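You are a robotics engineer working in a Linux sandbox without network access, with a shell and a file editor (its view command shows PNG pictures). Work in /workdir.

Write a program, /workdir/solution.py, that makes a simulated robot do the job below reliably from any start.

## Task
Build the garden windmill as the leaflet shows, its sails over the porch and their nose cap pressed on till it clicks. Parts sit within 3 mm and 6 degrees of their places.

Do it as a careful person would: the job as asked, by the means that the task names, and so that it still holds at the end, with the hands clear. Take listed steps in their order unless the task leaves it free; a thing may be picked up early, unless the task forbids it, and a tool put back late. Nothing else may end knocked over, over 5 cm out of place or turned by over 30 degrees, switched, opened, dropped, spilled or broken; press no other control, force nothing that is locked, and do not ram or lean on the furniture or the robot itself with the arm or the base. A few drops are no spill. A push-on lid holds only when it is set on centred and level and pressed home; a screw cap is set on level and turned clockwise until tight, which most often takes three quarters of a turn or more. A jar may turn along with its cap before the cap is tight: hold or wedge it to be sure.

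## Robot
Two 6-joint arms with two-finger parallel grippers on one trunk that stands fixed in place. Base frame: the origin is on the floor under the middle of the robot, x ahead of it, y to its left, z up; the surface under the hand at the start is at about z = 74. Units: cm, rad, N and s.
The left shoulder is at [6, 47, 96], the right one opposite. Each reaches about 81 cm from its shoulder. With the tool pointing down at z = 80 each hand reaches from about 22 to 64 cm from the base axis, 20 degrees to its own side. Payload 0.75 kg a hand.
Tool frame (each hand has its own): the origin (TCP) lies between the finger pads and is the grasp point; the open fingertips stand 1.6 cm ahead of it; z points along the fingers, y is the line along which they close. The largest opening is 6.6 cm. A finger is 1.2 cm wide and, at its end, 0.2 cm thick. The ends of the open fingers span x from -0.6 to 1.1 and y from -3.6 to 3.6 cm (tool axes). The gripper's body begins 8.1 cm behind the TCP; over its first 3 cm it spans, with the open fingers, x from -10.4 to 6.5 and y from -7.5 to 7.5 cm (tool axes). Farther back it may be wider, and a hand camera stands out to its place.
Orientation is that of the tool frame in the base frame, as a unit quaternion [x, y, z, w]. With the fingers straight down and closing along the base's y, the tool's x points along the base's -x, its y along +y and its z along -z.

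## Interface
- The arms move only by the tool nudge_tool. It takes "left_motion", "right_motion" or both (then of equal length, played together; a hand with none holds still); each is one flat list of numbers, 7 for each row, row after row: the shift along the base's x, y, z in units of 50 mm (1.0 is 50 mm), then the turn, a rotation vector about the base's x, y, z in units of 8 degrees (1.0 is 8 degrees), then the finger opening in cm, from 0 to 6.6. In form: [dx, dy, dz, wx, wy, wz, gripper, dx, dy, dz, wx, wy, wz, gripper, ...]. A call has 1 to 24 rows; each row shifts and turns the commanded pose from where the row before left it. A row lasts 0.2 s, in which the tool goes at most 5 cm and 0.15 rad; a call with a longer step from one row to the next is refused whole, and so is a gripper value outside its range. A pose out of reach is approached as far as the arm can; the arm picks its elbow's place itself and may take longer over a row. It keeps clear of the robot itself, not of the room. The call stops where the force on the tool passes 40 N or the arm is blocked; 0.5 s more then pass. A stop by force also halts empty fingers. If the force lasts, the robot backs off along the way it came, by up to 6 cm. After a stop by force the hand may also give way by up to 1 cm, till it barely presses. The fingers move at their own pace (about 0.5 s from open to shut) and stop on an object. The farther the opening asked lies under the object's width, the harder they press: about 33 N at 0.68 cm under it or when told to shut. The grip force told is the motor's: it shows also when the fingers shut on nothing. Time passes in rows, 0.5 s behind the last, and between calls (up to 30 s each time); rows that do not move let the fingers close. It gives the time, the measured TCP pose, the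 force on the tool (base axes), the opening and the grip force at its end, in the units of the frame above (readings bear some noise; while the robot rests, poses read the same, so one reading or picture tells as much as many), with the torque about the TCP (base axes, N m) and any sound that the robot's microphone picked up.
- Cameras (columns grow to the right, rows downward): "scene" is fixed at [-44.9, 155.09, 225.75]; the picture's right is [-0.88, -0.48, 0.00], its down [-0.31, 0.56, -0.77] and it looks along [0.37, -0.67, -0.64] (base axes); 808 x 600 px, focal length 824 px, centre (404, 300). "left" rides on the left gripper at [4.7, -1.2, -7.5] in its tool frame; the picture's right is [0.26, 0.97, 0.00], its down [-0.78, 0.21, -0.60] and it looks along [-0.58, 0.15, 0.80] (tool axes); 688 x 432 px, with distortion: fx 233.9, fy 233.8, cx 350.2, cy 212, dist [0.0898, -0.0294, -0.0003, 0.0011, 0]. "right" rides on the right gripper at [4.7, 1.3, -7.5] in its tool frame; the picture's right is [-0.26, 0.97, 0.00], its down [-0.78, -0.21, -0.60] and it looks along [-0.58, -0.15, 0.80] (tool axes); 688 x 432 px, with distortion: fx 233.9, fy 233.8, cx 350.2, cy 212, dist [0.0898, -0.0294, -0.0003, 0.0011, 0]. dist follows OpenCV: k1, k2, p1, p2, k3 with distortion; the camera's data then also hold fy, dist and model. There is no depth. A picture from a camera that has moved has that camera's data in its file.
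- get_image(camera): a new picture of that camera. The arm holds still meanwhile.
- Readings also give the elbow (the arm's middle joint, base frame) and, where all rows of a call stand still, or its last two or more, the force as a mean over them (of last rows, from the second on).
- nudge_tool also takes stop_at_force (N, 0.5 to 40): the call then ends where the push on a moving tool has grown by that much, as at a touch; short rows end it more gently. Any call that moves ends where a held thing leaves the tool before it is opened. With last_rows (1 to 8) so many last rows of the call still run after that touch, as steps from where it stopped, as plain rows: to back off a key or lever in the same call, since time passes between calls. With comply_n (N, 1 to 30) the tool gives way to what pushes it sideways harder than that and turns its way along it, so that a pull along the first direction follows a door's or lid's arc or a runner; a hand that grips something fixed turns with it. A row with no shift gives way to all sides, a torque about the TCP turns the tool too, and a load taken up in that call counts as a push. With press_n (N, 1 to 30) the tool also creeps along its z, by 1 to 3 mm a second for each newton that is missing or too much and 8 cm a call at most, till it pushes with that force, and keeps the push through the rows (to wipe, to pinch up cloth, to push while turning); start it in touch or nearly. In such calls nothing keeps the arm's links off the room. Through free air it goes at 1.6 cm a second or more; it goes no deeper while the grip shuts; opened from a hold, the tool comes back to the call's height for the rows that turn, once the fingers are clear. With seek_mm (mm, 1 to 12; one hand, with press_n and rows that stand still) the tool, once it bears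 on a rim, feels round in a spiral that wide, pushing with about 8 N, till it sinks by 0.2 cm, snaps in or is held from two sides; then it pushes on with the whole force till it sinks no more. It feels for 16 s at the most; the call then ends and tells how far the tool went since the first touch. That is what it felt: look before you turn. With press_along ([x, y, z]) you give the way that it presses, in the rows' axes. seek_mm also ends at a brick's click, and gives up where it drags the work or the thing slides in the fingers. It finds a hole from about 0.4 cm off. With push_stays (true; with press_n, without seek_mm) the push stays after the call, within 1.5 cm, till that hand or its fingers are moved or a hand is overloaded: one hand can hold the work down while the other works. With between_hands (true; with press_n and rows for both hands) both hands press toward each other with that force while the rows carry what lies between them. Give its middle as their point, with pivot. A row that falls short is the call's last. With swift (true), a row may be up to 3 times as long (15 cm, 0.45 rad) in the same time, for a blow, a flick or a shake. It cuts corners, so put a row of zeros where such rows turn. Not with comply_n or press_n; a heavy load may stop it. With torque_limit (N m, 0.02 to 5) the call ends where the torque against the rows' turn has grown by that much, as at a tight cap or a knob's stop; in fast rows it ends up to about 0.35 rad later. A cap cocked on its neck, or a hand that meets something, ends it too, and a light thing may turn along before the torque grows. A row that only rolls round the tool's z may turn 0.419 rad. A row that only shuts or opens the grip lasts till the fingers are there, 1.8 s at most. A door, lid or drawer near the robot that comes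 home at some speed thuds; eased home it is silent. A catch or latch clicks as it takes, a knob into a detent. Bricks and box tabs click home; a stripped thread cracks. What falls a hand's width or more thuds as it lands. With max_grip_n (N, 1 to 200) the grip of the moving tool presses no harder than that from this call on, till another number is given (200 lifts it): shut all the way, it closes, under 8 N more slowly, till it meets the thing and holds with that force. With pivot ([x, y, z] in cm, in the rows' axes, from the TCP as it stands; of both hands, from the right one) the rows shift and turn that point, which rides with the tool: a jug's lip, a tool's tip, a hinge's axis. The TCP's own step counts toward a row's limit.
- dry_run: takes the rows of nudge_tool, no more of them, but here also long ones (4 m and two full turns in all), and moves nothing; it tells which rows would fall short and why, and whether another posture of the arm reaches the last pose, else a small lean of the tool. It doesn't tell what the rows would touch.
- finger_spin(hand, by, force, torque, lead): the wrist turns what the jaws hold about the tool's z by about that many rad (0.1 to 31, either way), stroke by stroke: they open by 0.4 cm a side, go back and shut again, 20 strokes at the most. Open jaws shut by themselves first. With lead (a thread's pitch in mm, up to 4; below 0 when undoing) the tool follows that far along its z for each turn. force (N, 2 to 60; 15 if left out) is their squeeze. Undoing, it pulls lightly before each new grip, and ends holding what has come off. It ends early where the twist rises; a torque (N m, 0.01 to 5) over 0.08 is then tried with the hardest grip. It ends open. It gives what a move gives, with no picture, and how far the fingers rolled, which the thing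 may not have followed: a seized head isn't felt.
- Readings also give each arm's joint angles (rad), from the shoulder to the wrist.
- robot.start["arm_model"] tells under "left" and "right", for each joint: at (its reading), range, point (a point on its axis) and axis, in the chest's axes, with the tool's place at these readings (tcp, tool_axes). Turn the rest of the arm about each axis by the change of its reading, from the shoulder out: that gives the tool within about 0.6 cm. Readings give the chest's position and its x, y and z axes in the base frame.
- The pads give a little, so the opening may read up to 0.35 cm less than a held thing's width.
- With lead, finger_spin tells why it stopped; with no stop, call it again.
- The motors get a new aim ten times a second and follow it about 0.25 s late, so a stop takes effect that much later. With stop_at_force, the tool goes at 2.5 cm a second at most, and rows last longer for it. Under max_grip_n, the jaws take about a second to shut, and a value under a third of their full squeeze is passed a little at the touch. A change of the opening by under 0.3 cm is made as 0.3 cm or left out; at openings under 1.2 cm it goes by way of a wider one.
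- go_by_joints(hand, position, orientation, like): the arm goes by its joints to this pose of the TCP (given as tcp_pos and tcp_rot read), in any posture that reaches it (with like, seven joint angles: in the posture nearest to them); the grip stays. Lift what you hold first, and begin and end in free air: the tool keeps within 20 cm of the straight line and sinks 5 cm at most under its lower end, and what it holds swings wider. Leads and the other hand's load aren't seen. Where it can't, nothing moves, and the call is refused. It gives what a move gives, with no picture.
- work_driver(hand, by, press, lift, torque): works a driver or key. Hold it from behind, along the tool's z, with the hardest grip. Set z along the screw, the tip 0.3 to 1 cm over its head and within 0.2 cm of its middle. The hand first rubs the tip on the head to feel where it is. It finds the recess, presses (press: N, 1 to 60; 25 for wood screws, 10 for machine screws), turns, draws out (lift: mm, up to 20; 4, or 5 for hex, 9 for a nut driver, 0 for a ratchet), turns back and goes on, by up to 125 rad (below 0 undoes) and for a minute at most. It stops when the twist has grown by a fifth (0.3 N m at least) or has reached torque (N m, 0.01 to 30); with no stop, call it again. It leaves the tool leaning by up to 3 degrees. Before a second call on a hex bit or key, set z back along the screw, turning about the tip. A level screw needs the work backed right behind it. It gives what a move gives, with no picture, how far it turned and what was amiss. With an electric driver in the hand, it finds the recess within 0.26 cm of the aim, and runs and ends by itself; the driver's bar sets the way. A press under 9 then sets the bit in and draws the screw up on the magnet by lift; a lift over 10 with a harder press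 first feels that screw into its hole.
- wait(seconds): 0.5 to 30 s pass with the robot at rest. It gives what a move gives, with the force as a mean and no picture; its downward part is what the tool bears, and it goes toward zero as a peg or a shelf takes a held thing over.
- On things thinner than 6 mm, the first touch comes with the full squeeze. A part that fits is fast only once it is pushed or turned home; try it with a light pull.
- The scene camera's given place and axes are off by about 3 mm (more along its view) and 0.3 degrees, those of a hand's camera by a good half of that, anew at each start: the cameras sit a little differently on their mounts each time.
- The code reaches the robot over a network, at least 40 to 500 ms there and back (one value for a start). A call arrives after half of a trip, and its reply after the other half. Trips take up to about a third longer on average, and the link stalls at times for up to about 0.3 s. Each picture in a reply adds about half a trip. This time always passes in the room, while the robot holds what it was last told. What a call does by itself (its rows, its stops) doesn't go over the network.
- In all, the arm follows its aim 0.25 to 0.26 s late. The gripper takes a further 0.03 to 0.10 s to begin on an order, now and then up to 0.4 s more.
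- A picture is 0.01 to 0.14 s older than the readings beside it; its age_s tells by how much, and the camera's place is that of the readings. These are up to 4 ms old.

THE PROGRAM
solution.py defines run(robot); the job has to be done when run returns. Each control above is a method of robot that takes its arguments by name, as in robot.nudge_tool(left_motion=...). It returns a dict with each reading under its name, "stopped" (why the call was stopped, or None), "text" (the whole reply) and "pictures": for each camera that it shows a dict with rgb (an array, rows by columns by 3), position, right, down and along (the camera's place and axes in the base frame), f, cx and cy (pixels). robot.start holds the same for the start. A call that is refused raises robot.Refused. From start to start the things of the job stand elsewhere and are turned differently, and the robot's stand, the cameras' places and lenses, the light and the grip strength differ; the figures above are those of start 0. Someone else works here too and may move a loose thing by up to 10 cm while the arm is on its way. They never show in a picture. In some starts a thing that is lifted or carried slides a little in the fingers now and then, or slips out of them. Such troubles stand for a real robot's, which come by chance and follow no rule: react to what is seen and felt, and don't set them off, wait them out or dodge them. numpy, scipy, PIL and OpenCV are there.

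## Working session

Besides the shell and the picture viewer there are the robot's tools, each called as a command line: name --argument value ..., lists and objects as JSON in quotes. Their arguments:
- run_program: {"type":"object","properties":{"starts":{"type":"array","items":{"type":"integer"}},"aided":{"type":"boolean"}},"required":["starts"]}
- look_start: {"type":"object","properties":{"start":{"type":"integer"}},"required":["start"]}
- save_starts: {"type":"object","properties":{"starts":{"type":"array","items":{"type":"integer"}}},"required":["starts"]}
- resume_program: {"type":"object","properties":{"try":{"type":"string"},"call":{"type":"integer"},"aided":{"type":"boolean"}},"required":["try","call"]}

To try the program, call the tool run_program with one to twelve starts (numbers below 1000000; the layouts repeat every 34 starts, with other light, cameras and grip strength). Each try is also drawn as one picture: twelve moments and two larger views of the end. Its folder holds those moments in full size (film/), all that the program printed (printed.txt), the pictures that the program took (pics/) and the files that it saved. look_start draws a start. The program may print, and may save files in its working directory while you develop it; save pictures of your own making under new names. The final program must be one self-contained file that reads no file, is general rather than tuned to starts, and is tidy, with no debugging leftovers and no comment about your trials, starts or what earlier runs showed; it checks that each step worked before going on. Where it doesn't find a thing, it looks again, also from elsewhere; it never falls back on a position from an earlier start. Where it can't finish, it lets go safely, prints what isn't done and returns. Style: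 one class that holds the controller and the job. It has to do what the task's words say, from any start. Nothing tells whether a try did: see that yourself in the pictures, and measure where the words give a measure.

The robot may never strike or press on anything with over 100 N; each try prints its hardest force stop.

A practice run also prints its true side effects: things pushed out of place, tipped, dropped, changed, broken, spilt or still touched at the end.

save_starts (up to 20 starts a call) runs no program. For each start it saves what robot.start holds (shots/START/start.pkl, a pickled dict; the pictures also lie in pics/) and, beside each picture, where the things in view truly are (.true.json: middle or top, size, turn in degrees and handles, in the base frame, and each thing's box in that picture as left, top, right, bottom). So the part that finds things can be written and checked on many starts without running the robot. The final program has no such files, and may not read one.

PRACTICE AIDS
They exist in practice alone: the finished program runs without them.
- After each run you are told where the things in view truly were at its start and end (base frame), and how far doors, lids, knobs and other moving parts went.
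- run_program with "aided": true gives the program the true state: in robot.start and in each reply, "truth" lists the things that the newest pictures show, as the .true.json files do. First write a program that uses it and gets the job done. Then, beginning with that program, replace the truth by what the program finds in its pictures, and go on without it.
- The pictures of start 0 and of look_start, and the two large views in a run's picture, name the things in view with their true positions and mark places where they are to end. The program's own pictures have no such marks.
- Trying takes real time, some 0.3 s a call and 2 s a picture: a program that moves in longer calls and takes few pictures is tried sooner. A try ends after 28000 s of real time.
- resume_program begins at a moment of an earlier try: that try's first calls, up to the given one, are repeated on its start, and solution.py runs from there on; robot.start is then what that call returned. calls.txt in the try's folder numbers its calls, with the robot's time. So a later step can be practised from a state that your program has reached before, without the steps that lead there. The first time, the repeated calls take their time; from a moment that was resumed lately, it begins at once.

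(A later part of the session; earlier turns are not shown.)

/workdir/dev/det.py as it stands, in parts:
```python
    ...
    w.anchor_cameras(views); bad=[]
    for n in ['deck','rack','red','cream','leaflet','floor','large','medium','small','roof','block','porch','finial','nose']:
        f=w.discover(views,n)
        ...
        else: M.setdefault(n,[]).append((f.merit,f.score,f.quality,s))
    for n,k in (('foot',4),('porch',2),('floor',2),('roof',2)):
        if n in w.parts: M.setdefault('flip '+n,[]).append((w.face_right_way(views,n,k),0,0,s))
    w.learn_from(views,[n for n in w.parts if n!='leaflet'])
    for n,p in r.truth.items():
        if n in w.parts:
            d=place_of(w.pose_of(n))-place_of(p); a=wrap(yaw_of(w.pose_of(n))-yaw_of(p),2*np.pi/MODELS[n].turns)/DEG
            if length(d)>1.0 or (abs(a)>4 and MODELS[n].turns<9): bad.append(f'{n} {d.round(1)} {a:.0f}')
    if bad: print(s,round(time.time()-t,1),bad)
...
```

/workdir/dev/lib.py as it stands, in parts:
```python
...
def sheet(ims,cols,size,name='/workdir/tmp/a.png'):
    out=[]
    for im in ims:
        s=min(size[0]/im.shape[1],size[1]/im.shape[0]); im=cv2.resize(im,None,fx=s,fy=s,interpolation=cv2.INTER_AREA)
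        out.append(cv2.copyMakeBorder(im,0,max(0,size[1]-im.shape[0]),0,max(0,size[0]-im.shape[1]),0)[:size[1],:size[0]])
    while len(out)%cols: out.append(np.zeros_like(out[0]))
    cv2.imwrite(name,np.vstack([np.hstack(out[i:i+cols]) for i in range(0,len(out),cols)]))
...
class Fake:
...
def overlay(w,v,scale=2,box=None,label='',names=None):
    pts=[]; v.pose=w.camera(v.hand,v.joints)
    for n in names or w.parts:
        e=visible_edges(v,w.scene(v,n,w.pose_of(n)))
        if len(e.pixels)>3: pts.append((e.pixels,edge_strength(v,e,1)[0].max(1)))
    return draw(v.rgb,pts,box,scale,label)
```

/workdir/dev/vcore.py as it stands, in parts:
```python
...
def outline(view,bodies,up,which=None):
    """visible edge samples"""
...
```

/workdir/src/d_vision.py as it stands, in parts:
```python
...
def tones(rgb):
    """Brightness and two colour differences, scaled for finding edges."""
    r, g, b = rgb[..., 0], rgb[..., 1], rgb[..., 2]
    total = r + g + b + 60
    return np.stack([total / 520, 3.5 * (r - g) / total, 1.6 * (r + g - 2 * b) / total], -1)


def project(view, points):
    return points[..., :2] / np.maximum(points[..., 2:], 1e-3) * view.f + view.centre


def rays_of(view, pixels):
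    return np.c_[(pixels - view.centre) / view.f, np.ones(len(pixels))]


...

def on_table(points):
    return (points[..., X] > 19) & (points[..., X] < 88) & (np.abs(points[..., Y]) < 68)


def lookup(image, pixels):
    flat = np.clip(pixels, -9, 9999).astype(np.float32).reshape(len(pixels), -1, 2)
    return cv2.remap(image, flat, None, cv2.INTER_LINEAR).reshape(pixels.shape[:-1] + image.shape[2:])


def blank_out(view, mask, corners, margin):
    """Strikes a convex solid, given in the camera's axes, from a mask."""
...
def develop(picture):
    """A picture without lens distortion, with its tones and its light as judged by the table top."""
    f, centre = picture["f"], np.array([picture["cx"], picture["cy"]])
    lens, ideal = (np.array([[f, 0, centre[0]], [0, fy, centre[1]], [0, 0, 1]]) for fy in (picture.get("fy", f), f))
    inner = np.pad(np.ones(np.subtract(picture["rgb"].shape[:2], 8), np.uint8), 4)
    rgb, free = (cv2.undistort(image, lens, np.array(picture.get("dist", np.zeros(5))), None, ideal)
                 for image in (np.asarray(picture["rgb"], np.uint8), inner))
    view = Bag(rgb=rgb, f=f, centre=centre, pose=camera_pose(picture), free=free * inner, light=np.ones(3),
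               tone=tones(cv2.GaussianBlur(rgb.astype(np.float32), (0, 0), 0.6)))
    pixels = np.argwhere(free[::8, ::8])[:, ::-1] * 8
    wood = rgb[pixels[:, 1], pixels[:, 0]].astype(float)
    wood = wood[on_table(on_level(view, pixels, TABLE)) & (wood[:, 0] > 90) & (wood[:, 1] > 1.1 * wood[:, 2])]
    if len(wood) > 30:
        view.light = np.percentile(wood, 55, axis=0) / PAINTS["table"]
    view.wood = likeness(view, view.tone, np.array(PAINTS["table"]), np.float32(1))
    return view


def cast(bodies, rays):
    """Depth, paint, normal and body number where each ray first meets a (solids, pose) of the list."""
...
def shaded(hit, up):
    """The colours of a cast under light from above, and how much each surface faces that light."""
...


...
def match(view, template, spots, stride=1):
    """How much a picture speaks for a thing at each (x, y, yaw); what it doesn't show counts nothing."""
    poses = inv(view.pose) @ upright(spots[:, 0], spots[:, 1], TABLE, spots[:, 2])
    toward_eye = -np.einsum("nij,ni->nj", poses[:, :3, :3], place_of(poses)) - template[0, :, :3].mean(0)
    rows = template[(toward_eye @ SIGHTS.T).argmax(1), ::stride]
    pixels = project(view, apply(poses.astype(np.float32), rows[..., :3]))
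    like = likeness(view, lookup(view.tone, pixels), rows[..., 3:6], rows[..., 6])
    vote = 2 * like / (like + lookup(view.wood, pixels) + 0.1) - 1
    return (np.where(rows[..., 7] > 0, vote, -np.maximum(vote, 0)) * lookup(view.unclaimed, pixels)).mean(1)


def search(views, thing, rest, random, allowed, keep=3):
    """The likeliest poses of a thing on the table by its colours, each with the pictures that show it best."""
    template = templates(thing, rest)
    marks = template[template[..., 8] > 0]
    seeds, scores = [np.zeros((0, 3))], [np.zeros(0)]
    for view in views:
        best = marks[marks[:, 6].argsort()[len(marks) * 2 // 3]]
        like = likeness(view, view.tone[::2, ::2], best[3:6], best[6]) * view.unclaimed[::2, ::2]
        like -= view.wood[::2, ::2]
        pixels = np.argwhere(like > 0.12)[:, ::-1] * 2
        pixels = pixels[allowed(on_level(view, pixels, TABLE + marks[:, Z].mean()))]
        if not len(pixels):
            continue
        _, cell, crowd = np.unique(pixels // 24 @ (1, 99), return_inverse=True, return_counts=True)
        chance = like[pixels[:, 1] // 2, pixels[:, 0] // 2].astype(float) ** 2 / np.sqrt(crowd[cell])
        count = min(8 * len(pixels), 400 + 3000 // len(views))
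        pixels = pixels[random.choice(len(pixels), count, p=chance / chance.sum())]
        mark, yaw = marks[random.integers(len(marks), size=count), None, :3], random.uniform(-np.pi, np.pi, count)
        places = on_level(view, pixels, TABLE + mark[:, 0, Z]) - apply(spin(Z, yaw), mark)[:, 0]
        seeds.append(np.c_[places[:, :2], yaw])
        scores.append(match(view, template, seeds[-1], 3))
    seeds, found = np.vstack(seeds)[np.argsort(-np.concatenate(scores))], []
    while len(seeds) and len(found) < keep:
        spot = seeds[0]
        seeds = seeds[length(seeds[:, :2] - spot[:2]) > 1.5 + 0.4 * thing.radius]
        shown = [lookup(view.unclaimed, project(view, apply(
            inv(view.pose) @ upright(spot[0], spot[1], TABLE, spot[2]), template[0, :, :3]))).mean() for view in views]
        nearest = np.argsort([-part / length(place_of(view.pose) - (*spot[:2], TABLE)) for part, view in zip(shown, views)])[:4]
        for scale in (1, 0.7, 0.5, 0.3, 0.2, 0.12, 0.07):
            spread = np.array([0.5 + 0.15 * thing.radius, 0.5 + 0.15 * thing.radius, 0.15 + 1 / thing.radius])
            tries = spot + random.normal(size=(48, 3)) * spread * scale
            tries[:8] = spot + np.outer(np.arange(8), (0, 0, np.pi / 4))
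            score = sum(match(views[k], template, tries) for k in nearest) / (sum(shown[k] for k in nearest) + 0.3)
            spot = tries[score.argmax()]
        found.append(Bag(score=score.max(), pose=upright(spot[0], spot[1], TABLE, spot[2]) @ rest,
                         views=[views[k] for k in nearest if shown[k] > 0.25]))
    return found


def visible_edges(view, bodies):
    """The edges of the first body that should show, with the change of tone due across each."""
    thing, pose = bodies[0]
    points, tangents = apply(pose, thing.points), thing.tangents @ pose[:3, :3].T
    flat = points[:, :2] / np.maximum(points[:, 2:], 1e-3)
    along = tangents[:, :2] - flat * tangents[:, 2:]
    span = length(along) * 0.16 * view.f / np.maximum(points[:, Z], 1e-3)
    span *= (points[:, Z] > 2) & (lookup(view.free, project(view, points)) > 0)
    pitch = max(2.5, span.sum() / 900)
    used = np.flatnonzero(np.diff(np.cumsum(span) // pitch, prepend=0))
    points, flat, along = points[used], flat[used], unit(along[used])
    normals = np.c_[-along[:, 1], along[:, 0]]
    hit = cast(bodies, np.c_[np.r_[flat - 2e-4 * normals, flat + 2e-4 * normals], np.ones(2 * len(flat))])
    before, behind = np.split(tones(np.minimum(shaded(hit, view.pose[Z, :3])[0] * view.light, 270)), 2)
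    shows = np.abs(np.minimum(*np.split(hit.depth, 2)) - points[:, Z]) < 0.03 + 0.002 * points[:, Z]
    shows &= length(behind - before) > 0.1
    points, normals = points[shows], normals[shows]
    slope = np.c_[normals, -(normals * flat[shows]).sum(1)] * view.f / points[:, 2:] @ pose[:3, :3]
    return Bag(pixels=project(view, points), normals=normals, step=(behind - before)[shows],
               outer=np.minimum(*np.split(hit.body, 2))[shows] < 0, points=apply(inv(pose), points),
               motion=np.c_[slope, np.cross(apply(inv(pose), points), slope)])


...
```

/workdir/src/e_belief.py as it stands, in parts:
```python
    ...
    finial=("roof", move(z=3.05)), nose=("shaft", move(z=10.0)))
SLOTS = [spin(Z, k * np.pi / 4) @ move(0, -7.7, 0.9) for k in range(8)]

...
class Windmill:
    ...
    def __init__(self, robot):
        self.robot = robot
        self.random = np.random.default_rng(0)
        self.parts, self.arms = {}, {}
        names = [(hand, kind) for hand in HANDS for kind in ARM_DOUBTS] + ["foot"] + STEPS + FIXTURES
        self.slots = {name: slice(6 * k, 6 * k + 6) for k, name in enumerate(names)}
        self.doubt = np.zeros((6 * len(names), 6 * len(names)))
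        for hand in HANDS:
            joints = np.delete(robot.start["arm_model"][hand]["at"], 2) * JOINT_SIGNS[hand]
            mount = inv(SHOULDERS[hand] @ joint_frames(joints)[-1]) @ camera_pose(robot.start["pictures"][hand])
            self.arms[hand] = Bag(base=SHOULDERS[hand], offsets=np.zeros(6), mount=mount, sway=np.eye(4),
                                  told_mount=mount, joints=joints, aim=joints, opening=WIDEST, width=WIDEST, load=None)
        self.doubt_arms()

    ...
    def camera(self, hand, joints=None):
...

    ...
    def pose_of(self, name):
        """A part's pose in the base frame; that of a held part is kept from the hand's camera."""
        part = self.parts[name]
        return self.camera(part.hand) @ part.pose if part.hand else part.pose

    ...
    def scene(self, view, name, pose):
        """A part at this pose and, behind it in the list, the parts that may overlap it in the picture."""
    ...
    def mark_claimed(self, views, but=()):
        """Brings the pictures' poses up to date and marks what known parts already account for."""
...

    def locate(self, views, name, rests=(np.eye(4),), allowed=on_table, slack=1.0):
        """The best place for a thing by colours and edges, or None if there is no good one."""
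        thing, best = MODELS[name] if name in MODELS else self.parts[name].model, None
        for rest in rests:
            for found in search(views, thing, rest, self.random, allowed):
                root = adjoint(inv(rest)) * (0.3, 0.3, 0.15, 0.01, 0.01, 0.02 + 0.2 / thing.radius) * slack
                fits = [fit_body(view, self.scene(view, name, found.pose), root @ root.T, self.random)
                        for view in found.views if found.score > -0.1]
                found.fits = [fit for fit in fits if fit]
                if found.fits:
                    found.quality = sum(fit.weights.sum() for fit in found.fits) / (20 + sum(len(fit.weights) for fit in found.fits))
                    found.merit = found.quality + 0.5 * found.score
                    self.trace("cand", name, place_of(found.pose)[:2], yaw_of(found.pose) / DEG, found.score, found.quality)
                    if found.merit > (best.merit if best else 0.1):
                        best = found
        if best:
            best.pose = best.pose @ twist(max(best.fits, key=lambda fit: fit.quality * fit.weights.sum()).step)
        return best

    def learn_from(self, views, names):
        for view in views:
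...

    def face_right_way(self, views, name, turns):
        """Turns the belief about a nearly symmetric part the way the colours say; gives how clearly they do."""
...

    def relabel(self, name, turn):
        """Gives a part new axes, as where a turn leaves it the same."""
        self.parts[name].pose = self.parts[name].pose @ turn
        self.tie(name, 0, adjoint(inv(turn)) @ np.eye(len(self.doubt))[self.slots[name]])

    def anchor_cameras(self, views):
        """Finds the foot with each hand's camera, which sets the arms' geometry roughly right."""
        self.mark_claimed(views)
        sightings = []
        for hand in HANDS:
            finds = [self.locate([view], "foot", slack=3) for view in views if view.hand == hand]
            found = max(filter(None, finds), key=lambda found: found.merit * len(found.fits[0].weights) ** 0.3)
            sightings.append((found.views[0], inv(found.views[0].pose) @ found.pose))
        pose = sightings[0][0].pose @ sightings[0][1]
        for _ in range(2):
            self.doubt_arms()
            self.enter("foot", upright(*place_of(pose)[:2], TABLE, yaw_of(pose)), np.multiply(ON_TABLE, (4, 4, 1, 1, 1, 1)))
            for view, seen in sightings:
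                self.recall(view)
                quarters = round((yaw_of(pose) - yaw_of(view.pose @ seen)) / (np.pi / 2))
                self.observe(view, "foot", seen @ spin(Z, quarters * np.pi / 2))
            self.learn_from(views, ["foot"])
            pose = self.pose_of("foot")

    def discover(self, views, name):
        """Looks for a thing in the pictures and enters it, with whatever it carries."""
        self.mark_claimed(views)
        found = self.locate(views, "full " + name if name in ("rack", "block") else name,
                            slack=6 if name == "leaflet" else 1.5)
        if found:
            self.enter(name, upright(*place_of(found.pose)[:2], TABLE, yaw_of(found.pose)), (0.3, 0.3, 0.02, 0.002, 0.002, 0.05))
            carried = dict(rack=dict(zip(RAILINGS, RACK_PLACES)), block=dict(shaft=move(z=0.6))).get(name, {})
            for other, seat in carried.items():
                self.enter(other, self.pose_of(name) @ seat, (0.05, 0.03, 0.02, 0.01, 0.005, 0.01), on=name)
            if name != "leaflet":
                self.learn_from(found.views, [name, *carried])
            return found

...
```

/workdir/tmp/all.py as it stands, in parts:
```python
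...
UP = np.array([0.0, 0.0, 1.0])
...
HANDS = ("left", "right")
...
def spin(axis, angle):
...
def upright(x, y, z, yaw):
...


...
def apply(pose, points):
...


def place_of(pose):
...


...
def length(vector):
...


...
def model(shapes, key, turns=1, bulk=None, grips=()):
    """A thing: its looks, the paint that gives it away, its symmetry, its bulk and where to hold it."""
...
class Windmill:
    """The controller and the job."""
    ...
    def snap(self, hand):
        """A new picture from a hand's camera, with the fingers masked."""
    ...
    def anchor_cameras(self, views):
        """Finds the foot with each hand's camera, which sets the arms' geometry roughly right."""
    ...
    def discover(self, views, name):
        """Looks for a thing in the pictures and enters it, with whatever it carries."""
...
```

```bash
cd /workdir && python dev/det.py 3 7 8 15 24 29 roof floor cream | grep -v median | awk '{ if ($0 ~ /^   /) { if ($1 $2 ~ /^(3roof|7floor|8floor|8roof|15cream|29roof)/) print } else print }'
```

```text
   3 roof [  20.98    6.19 -141.54    0.06    0.02]
   3 roof [  18.17   23.52 -153.56   -0.01    0.05]
   3 roof [ 21.01 -10.8   95.5    0.09   0.08]
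3 5.0 ['roof [-9.6 22.3  0. ] -50']
   7 floor [ 34.6   -6.43 128.59  -0.09   0.14]
7 3.7 ['no floor', 'deck [-0.5 -0.3  0. ] -45', 'shaft [50.2 69.2  0. ] 19']
   8 floor [37.95 -6.53 23.75 -0.06  0.06]
   8 floor [ 38.7   -3.03 153.73  -0.09   0.06]
   8 roof [ 21.23  -8.52 -22.8    0.13   0.03]
   8 roof [  20.88   29.62 -138.03   -0.07    0.04]
   8 roof [ 17.83   9.23 -58.68   0.03   0.05]
8 3.9 ['no floor', 'no roof', 'deck [-0.2  0.8  0. ] -44', 'large [-0.5  0.9  0. ] 1', 'medium [-0.3  1.  -0. ] 1']
   15 cream [ 83.58  16.68 172.94  -0.04   0.09]
   15 cream [74.12  4.36 86.25  0.02  0.08]
   15 cream [  75.42    4.52 -102.91   -0.      0.07]
15 4.0 ['no cream', 'deck [0.1 0.3 0. ] -45']
24 3.9 ['no rack', 'porch [ 0.2 -0.3  0. ] 180', 'deck [ 0.4 -0.3  0. ] 45']
   29 roof [  21.91  -28.69 -167.15    0.21    0.06]
   29 roof [ 21.22 -11.21  93.22   0.16   0.09]
   29 roof [73.28 58.97 99.43  0.18  0.07]
29 3.9 ['no small']
```

View /workdir/tmp/a.png

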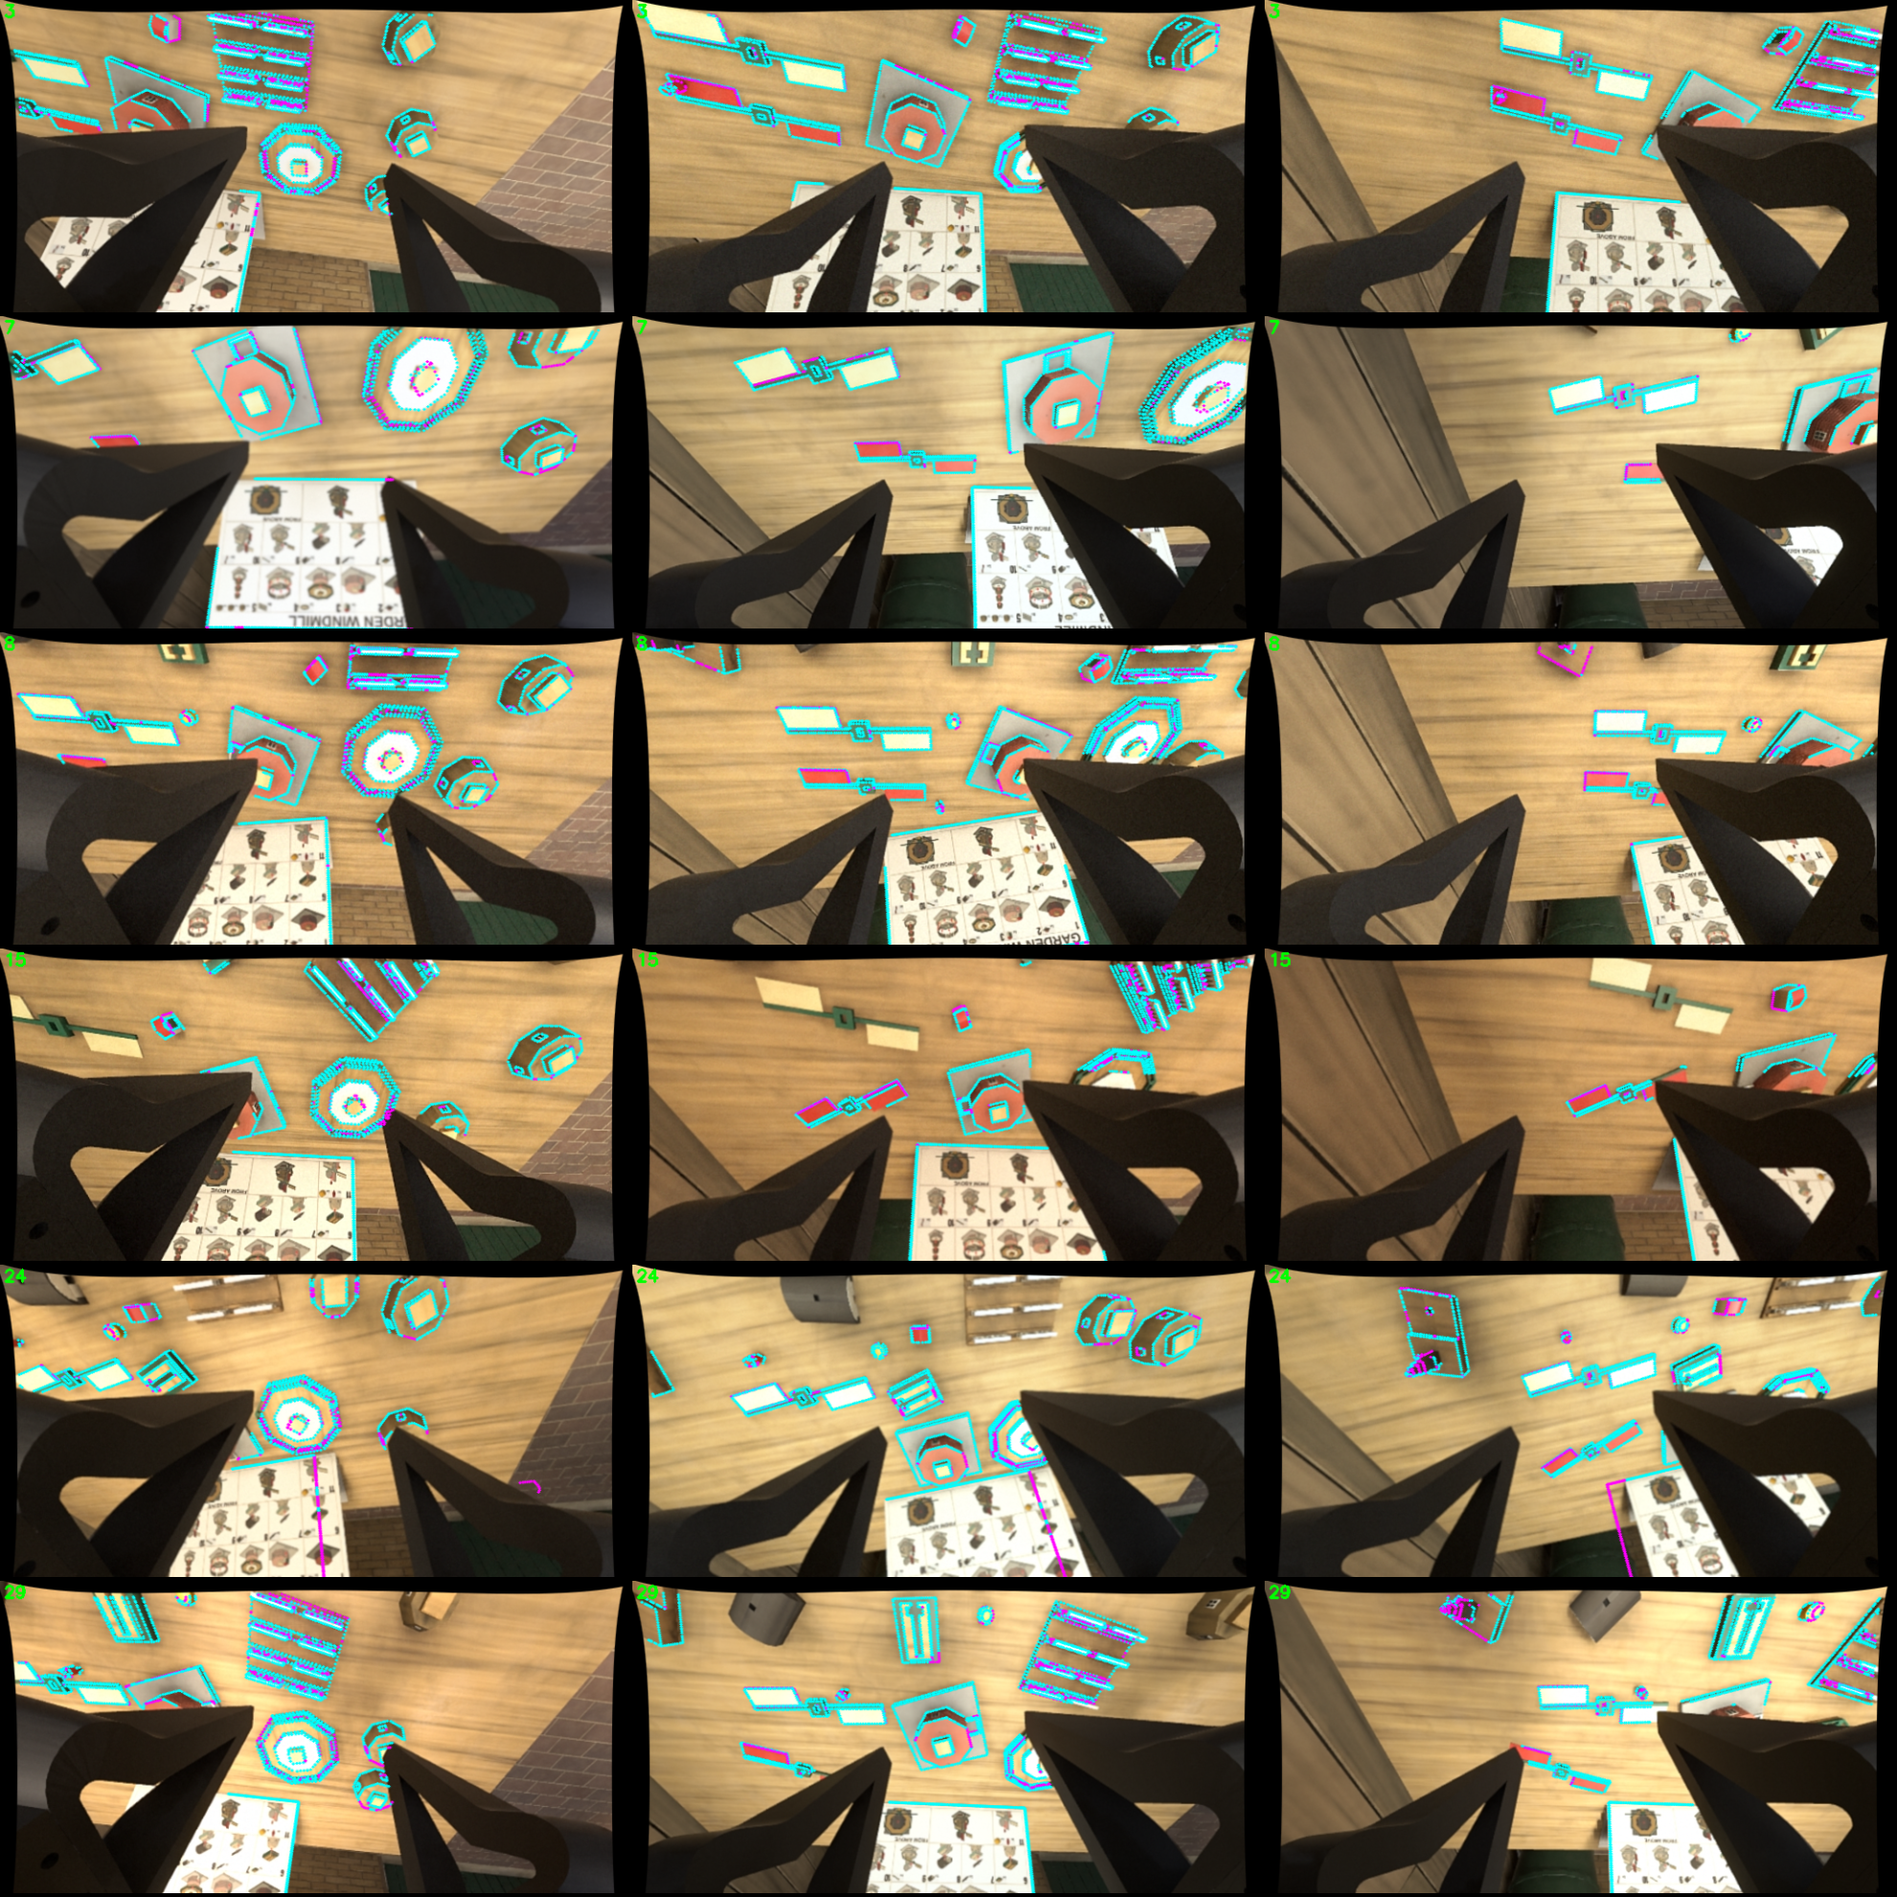

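```bash
cd /workdir && python - <<'E'
s=open('src/d_vision.py').read()
s=s.replace("    vote = 2 * like / (like + lookup(view.wood, pixels) + 0.1) - 1\n","    wood = lookup(view.wood, pixels)\n    vote = 0.6 * (like - wood - 0.02) / (like + wood + 0.02) + 0.4 * (like - wood)\n")
a=s.index("    seeds, found = np.vstack(seeds)"); b=s.index("def visible_edges")
s=s[:a]+'''    seeds, found = np.vstack(seeds)[np.argsort(-np.concatenate(scores))], []
    spread = np.array([0.5 + 0.15 * thing.radius, 0.5 + 0.15 * thing.radius, 0.12 + 1 / thing.radius])
    while len(seeds) and len(found) < keep:
        near = length(seeds[:, :2] - seeds[0, :2]) < 2 + 0.6 * thing.radius
        spots, seeds = seeds[near][:6], seeds[~near]
        pose = upright(spots[0, 0], spots[0, 1], TABLE, spots[0, 2])
        shown = np.array([lookup(view.unclaimed, project(view, apply(inv(view.pose) @ pose, template[0, :, :3]))).mean()
                          for view in views])
        nearest = np.argsort(-shown / [length(place_of(view.pose) - place_of(pose)) for view in views])[:3]
        for scale in (1, 0.8, 0.6, 0.4, 0.3, 0.2, 0.12, 0.07):
            tries = np.repeat(spots[:max(1, round(6 * scale))], 20, axis=0)
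            tries[1:] += random.normal(size=tries[1:].shape) * spread * scale
            tries = np.vstack([tries, spots[0] + np.outer(np.arange(1, 8), (0, 0, np.pi / 4))])
            score = sum(match(views[k], template, tries) for k in nearest) / (shown[nearest].sum() + 0.3)
            spots = tries[np.argsort(-score)]
        found.append(Bag(score=score.max(), pose=upright(spots[0, 0], spots[0, 1], TABLE, spots[0, 2]) @ rest,
                         views=[views[k] for k in nearest if shown[k] > 0.25]))
    return found


'''+s[b:]
s=s.replace("def search(views, thing, rest, random, allowed, keep=3):","def search(views, thing, rest, random, allowed, keep=4):")
s=s.replace("count = min(8 * len(pixels), 400 + 3000 // len(views))","count = min(8 * len(pixels), 800 + 3000 // len(views))")
s=s.replace('''def on_table(points):
    return''','''def table_outline(views):
    """Half-planes (a, b, c) of the table top: a x + b y + c is below zero on it."""
    grid = np.stack(np.meshgrid(np.arange(10.0, 100), np.arange(-85.0, 85), [TABLE]), -1)[:, :, 0]
    wood, seen = 0, 0.01
    for view in views:
        pixels = project(view, apply(inv(view.pose), grid))
        wood, seen = wood + lookup(np.sqrt(view.wood) * view.free, pixels), seen + lookup(view.free, pixels)
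    top = cv2.morphologyEx((wood / seen > 0.5).astype(np.uint8), cv2.MORPH_OPEN, np.ones((5, 5)))
    return ConvexHull(grid[top > 0][:, :2]).equations


def ahead(points):
    """Whether points lie where the table roughly is."""
    return''').replace("wood[on_table(","wood[ahead(")
s+='''def mismatches(view, scenes, region):
    """How badly each of several scenes, drawn over a part of the picture, agrees with it."""
    outside = np.ones_like(view.free)
    blank_out(view, outside, region, 3)
    x, y, width, height = cv2.boundingRect((view.free > outside).astype(np.uint8))
    if width * height < 30:
        return np.zeros(len(scenes))
    stride = int(np.sqrt(width * height) / 110) + 1
    window = np.s_[y:y + height:stride, x:x + width:stride]
    used, seen = (view.free > outside)[window], view.tone[window]
    rays, misses = rays_of(view, np.mgrid[window][::-1].reshape(2, -1).T), []
    for bodies in scenes:
        colours = shaded(cast(bodies, rays), view.pose[Z, :3])[0].reshape(seen.shape) * view.light
        miss = np.square(seen - tones(cv2.GaussianBlur(np.minimum(colours, 255), (0, 0), 1.0 / stride))).sum(-1)
        misses.append(stride ** 2 * (miss / (miss + 0.3))[used].sum())
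    return np.array(misses)


'''
open('src/d_vision.py','w').write(s)
s=open('src/e_belief.py').read()
a=s.index("        part = self.parts[name]\n        ways, votes"); b=s.index("    def relabel")
s=s[:a]+'''        ways, misses = spin(Z, np.arange(turns) * 2 * np.pi / (turns * self.parts[name].model.turns)), 0
        for view in views:
            view.pose = self.camera(view.hand, view.joints)
            (thing, pose), *others = self.scene(view, name, self.pose_of(name))
            misses += mismatches(view, [[(thing, pose @ way)] + others for way in ways], apply(pose, thing.corners))
        self.relabel(name, ways[misses.argmin()])
        return np.diff(np.sort(misses))[0]

'''+s[b:]
s=s.replace("allowed=on_table, slack=1.0):","slack=1.0):").replace("self.random, allowed):","self.random, self.on_table):")
s=s.replace("        self.parts, self.arms = {}, {}\n","        self.parts, self.arms, self.outline = {}, {}, None\n")
s=s.replace("    def locate(",'''    def on_table(self, points, margin=0.5):
        if self.outline is None:
            return ahead(points)
        return (points[..., :2] @ self.outline[:, :2].T + self.outline[:, 2]).max(-1) < -margin

    def locate(''')
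s=s.replace('''            pose = self.pose_of("foot")
''','''            pose = self.pose_of("foot")
        self.mark_claimed(views)
        self.outline = table_outline(views)
''')
s=s.replace('''(0.3, 0.3, 0.02, 0.002, 0.002, 0.05))
''','''
                       (3, 3, 0.02, 0.002, 0.002, 0.08) if name == "leaflet" else (0.3, 0.3, 0.02, 0.002, 0.002, 0.05))
            if name in LOOKALIKES:
                self.face_right_way(found.views, name, LOOKALIKES[name])
''').replace('''            if name != "leaflet":
                self.learn_from(found.views, [name, *carried])''','''            self.learn_from(found.views, [name, *carried])''')
s=s.replace("SLOTS = [","LOOKALIKES = dict(foot=4, deck=2, porch=2, floor=2, roof=2, large=2, medium=2, small=2)\nSLOTS = [")
open('src/e_belief.py','w').write(s)
s=open('dev/det.py').read()
s=s.replace("['deck','rack','red','cream','leaflet',","['red','leaflet','deck','rack','cream',").replace("(('foot',4),('porch',2),('floor',2),('roof',2))","LOOKALIKES.items()").replace("length(d)>1.0","length(d)>1.9")
s=s.replace("    w.learn_from(views,[n for n in w.parts if n!='leaflet'])\n","").replace("    for n,k in LOOK","    w.learn_from(views,[n for n in w.parts if n!='leaflet'])\n    for n,k in LOOK")
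open('dev/det.py','w').write(s)
E
time python dev/det.py
```

```text
0 7.0 ['no nose']
6 5.8 ['no finial']
red        median [0.66 0.35 0.48] worst [0.54 0.26 0.41 9.  ] [ 0.55  0.35  0.38 25.  ] [ 0.56  0.31  0.4  24.  ]
leaflet    median [0.95 0.47 0.73] worst [ 0.56  0.33  0.4  16.  ] [ 0.57  0.34  0.4  19.  ] [ 0.64  0.53  0.37 12.  ]
deck       median [0.55 0.29 0.42] worst [0.41 0.19 0.31 7.  ] [ 0.43  0.23  0.32 28.  ] [ 0.46  0.28  0.32 16.  ]
rack       median [0.58 0.38 0.39] worst [ 0.4   0.22  0.29 24.  ] [0.48 0.34 0.31 0.  ] [0.49 0.34 0.32 7.  ]
cream      median [0.66 0.38 0.48] worst [ 0.56  0.34  0.39 25.  ] [ 0.6   0.39  0.41 24.  ] [0.61 0.39 0.42 0.  ]
floor      median [0.55 0.22 0.44] worst [ 0.39  0.16  0.31 33.  ] [ 0.4   0.14  0.33 25.  ] [ 0.45  0.12  0.39 18.  ]
large      median [0.55 0.21 0.45] worst [ 0.39  0.14  0.32 12.  ] [0.45 0.24 0.33 7.  ] [ 0.48  0.21  0.37 30.  ]
medium     median [0.59 0.24 0.46] worst [0.48 0.17 0.39 7.  ] [ 0.5   0.24  0.38 25.  ] [0.5  0.21 0.4  0.  ]
small      median [0.58 0.24 0.45] worst [0.44 0.17 0.35 7.  ] [0.47 0.19 0.38 0.  ] [ 0.49  0.22  0.39 24.  ]
roof       median [0.66 0.46 0.44] worst [ 0.24  0.21  0.14 29.  ] [ 0.53  0.4   0.33 27.  ] [ 0.58  0.45  0.35 23.  ]
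block      median [0.44 0.21 0.33] worst [ 0.3   0.18  0.21 23.  ] [ 0.3   0.14  0.23 15.  ] [ 0.33  0.18  0.24 13.  ]
porch      median [0.54 0.3  0.39] worst [0.27 0.12 0.21 0.  ] [0.4  0.14 0.33 6.  ] [ 0.44  0.18  0.35 32.  ]
finial     median [0.38 0.33 0.21] worst [ 0.15  0.    0.15 28.  ] [ 0.25  0.15  0.17 10.  ] [ 0.26  0.23  0.14 33.  ]
flip foot  median [121.56   0.     0.  ] worst [29.33  0.    0.    3.  ] [43.7  0.   0.  11. ] [44.35  0.    0.    8.  ]
flip deck  median [312.07   0.     0.  ] worst [141.2   0.    0.    4. ] [158.73   0.     0.    22.  ] [168.16   0.     0.     8.  ]
flip porch median [70.03  0.    0.  ] worst [ 0.65  0.    0.   18.  ] [6.44 0.   0.   0.  ] [6.7 0.  0.  9. ]
flip floor median [309.69   0.     0.  ] worst [87.38  0.    0.    5.  ] [166.8   0.    0.    3. ] [170.74   0.     0.    11.  ]
flip roof  median [96.35  0.    0.  ] worst [ 2.87  0.    0.   29.  ] [18.12  0.    0.   15.  ] [19.5  0.   0.   4. ]
flip large median [357.33   0.     0.  ] worst [192.13   0.     0.    13.  ] [199.84   0.     0.    14.  ] [200.46   0.     0.    22.  ]
flip medium median [313.99   0.     0.  ] worst [161.74   0.     0.     2.  ] [175.34   0.     0.     1.  ] [211.2   0.    0.    3. ]
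flip small median [248.98   0.     0.  ] worst [155.17   0.     0.    27.  ] [157.7   0.    0.    9. ] [160.28   0.     0.    15.  ]
nose       median [0.38 0.25 0.26] worst [ 0.23  0.07  0.2  29.  ] [0.26 0.03 0.24 6.  ] [0.27 0.06 0.24 5.  ]
real	3m19.296s
user	3m19.296s
sys	0m2.163s
```

```bash
cd /workdir && cat > tmp/p.py <<'E'
import sys; sys.path.insert(0,'/workdir/dev')
from lib import *
ims=[]
for s,n,at in ((0,'nose',(34.6,6.2)),(6,'finial',None),(28,'finial',None),(29,'roof',None),(10,'finial',None),(23,'block',None),(29,'nose',None),(0,'porch',None)):
    r=Fake(s); w=Windmill(r); views=[w.snap(h) for i in range(6) for h in HANDS]
    w.trace=lambda *a: a[1].split()[-1]==n and print('  ',s,a[1],np.hstack(a[2:]))
    w.anchor_cameras(views)
    for m in ['red','leaflet','deck','rack','cream','floor','large','medium','small','roof','block','porch','finial','nose']: w.discover(views,m)
    if s in (6,28) or n=='roof':
        ims+=[overlay(w,views[k],1,label=str(s),names=[n] if n in w.parts else ['foot'])[:260] for k in (1,3,11)]
    else:
        p=np.r_[at,75] if at else place_of(w.pose_of(n))+UP; row=[]
        for v in views:
            u=project(v,apply(inv(w.camera(v.hand,v.joints)),[p])).round().astype(int)
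            if lookup(v.free,u)[0] and len(row)<6: row.append(cv2.resize(overlay(w,v,4,np.r_[u[0]-35,u[0]+35].clip(0),names=[n] if n in w.parts else ['foot']),(330,250)))
        while len(row)<6: row.append(row[0]*0)
        ims+=[np.hstack(row[i:i+2]) for i in (0,2,4)]
sheet(ims,3,(600,228))
E
python tmp/p.py
```

```text
   0 nose [  35.45    9.82 -175.12    0.      0.03]
   28 finial [  43.06  -38.44 -119.12    0.      0.15]
   29 roof [101.41  18.96  -8.34   0.21   0.14]
   29 roof [ 21.55 -11.7  106.88   0.26   0.05]
   29 roof [101.21  55.85   6.39   0.33   0.07]
   29 roof [  73.58   64.11 -123.16    0.27    0.01]
   10 finial [  41.24  -23.26 -106.91    0.15    0.17]
   23 full block [ 30.44 -40.47 -73.07   0.18   0.21]
   23 full block [ 91.8  -52.24  44.87   0.03   0.02]
   23 full block [ 93.25 -47.65  -8.32  -0.03   0.07]
   23 full block [ 92.14 -27.9  101.96  -0.09   0.04]
   29 nose [35.47 -8.49 46.19  0.07  0.2 ]
   0 porch [  58.01    8.41 -175.75    0.12    0.21]
   0 porch [ 32.14 -35.72 -84.82  -0.05   0.14]
```

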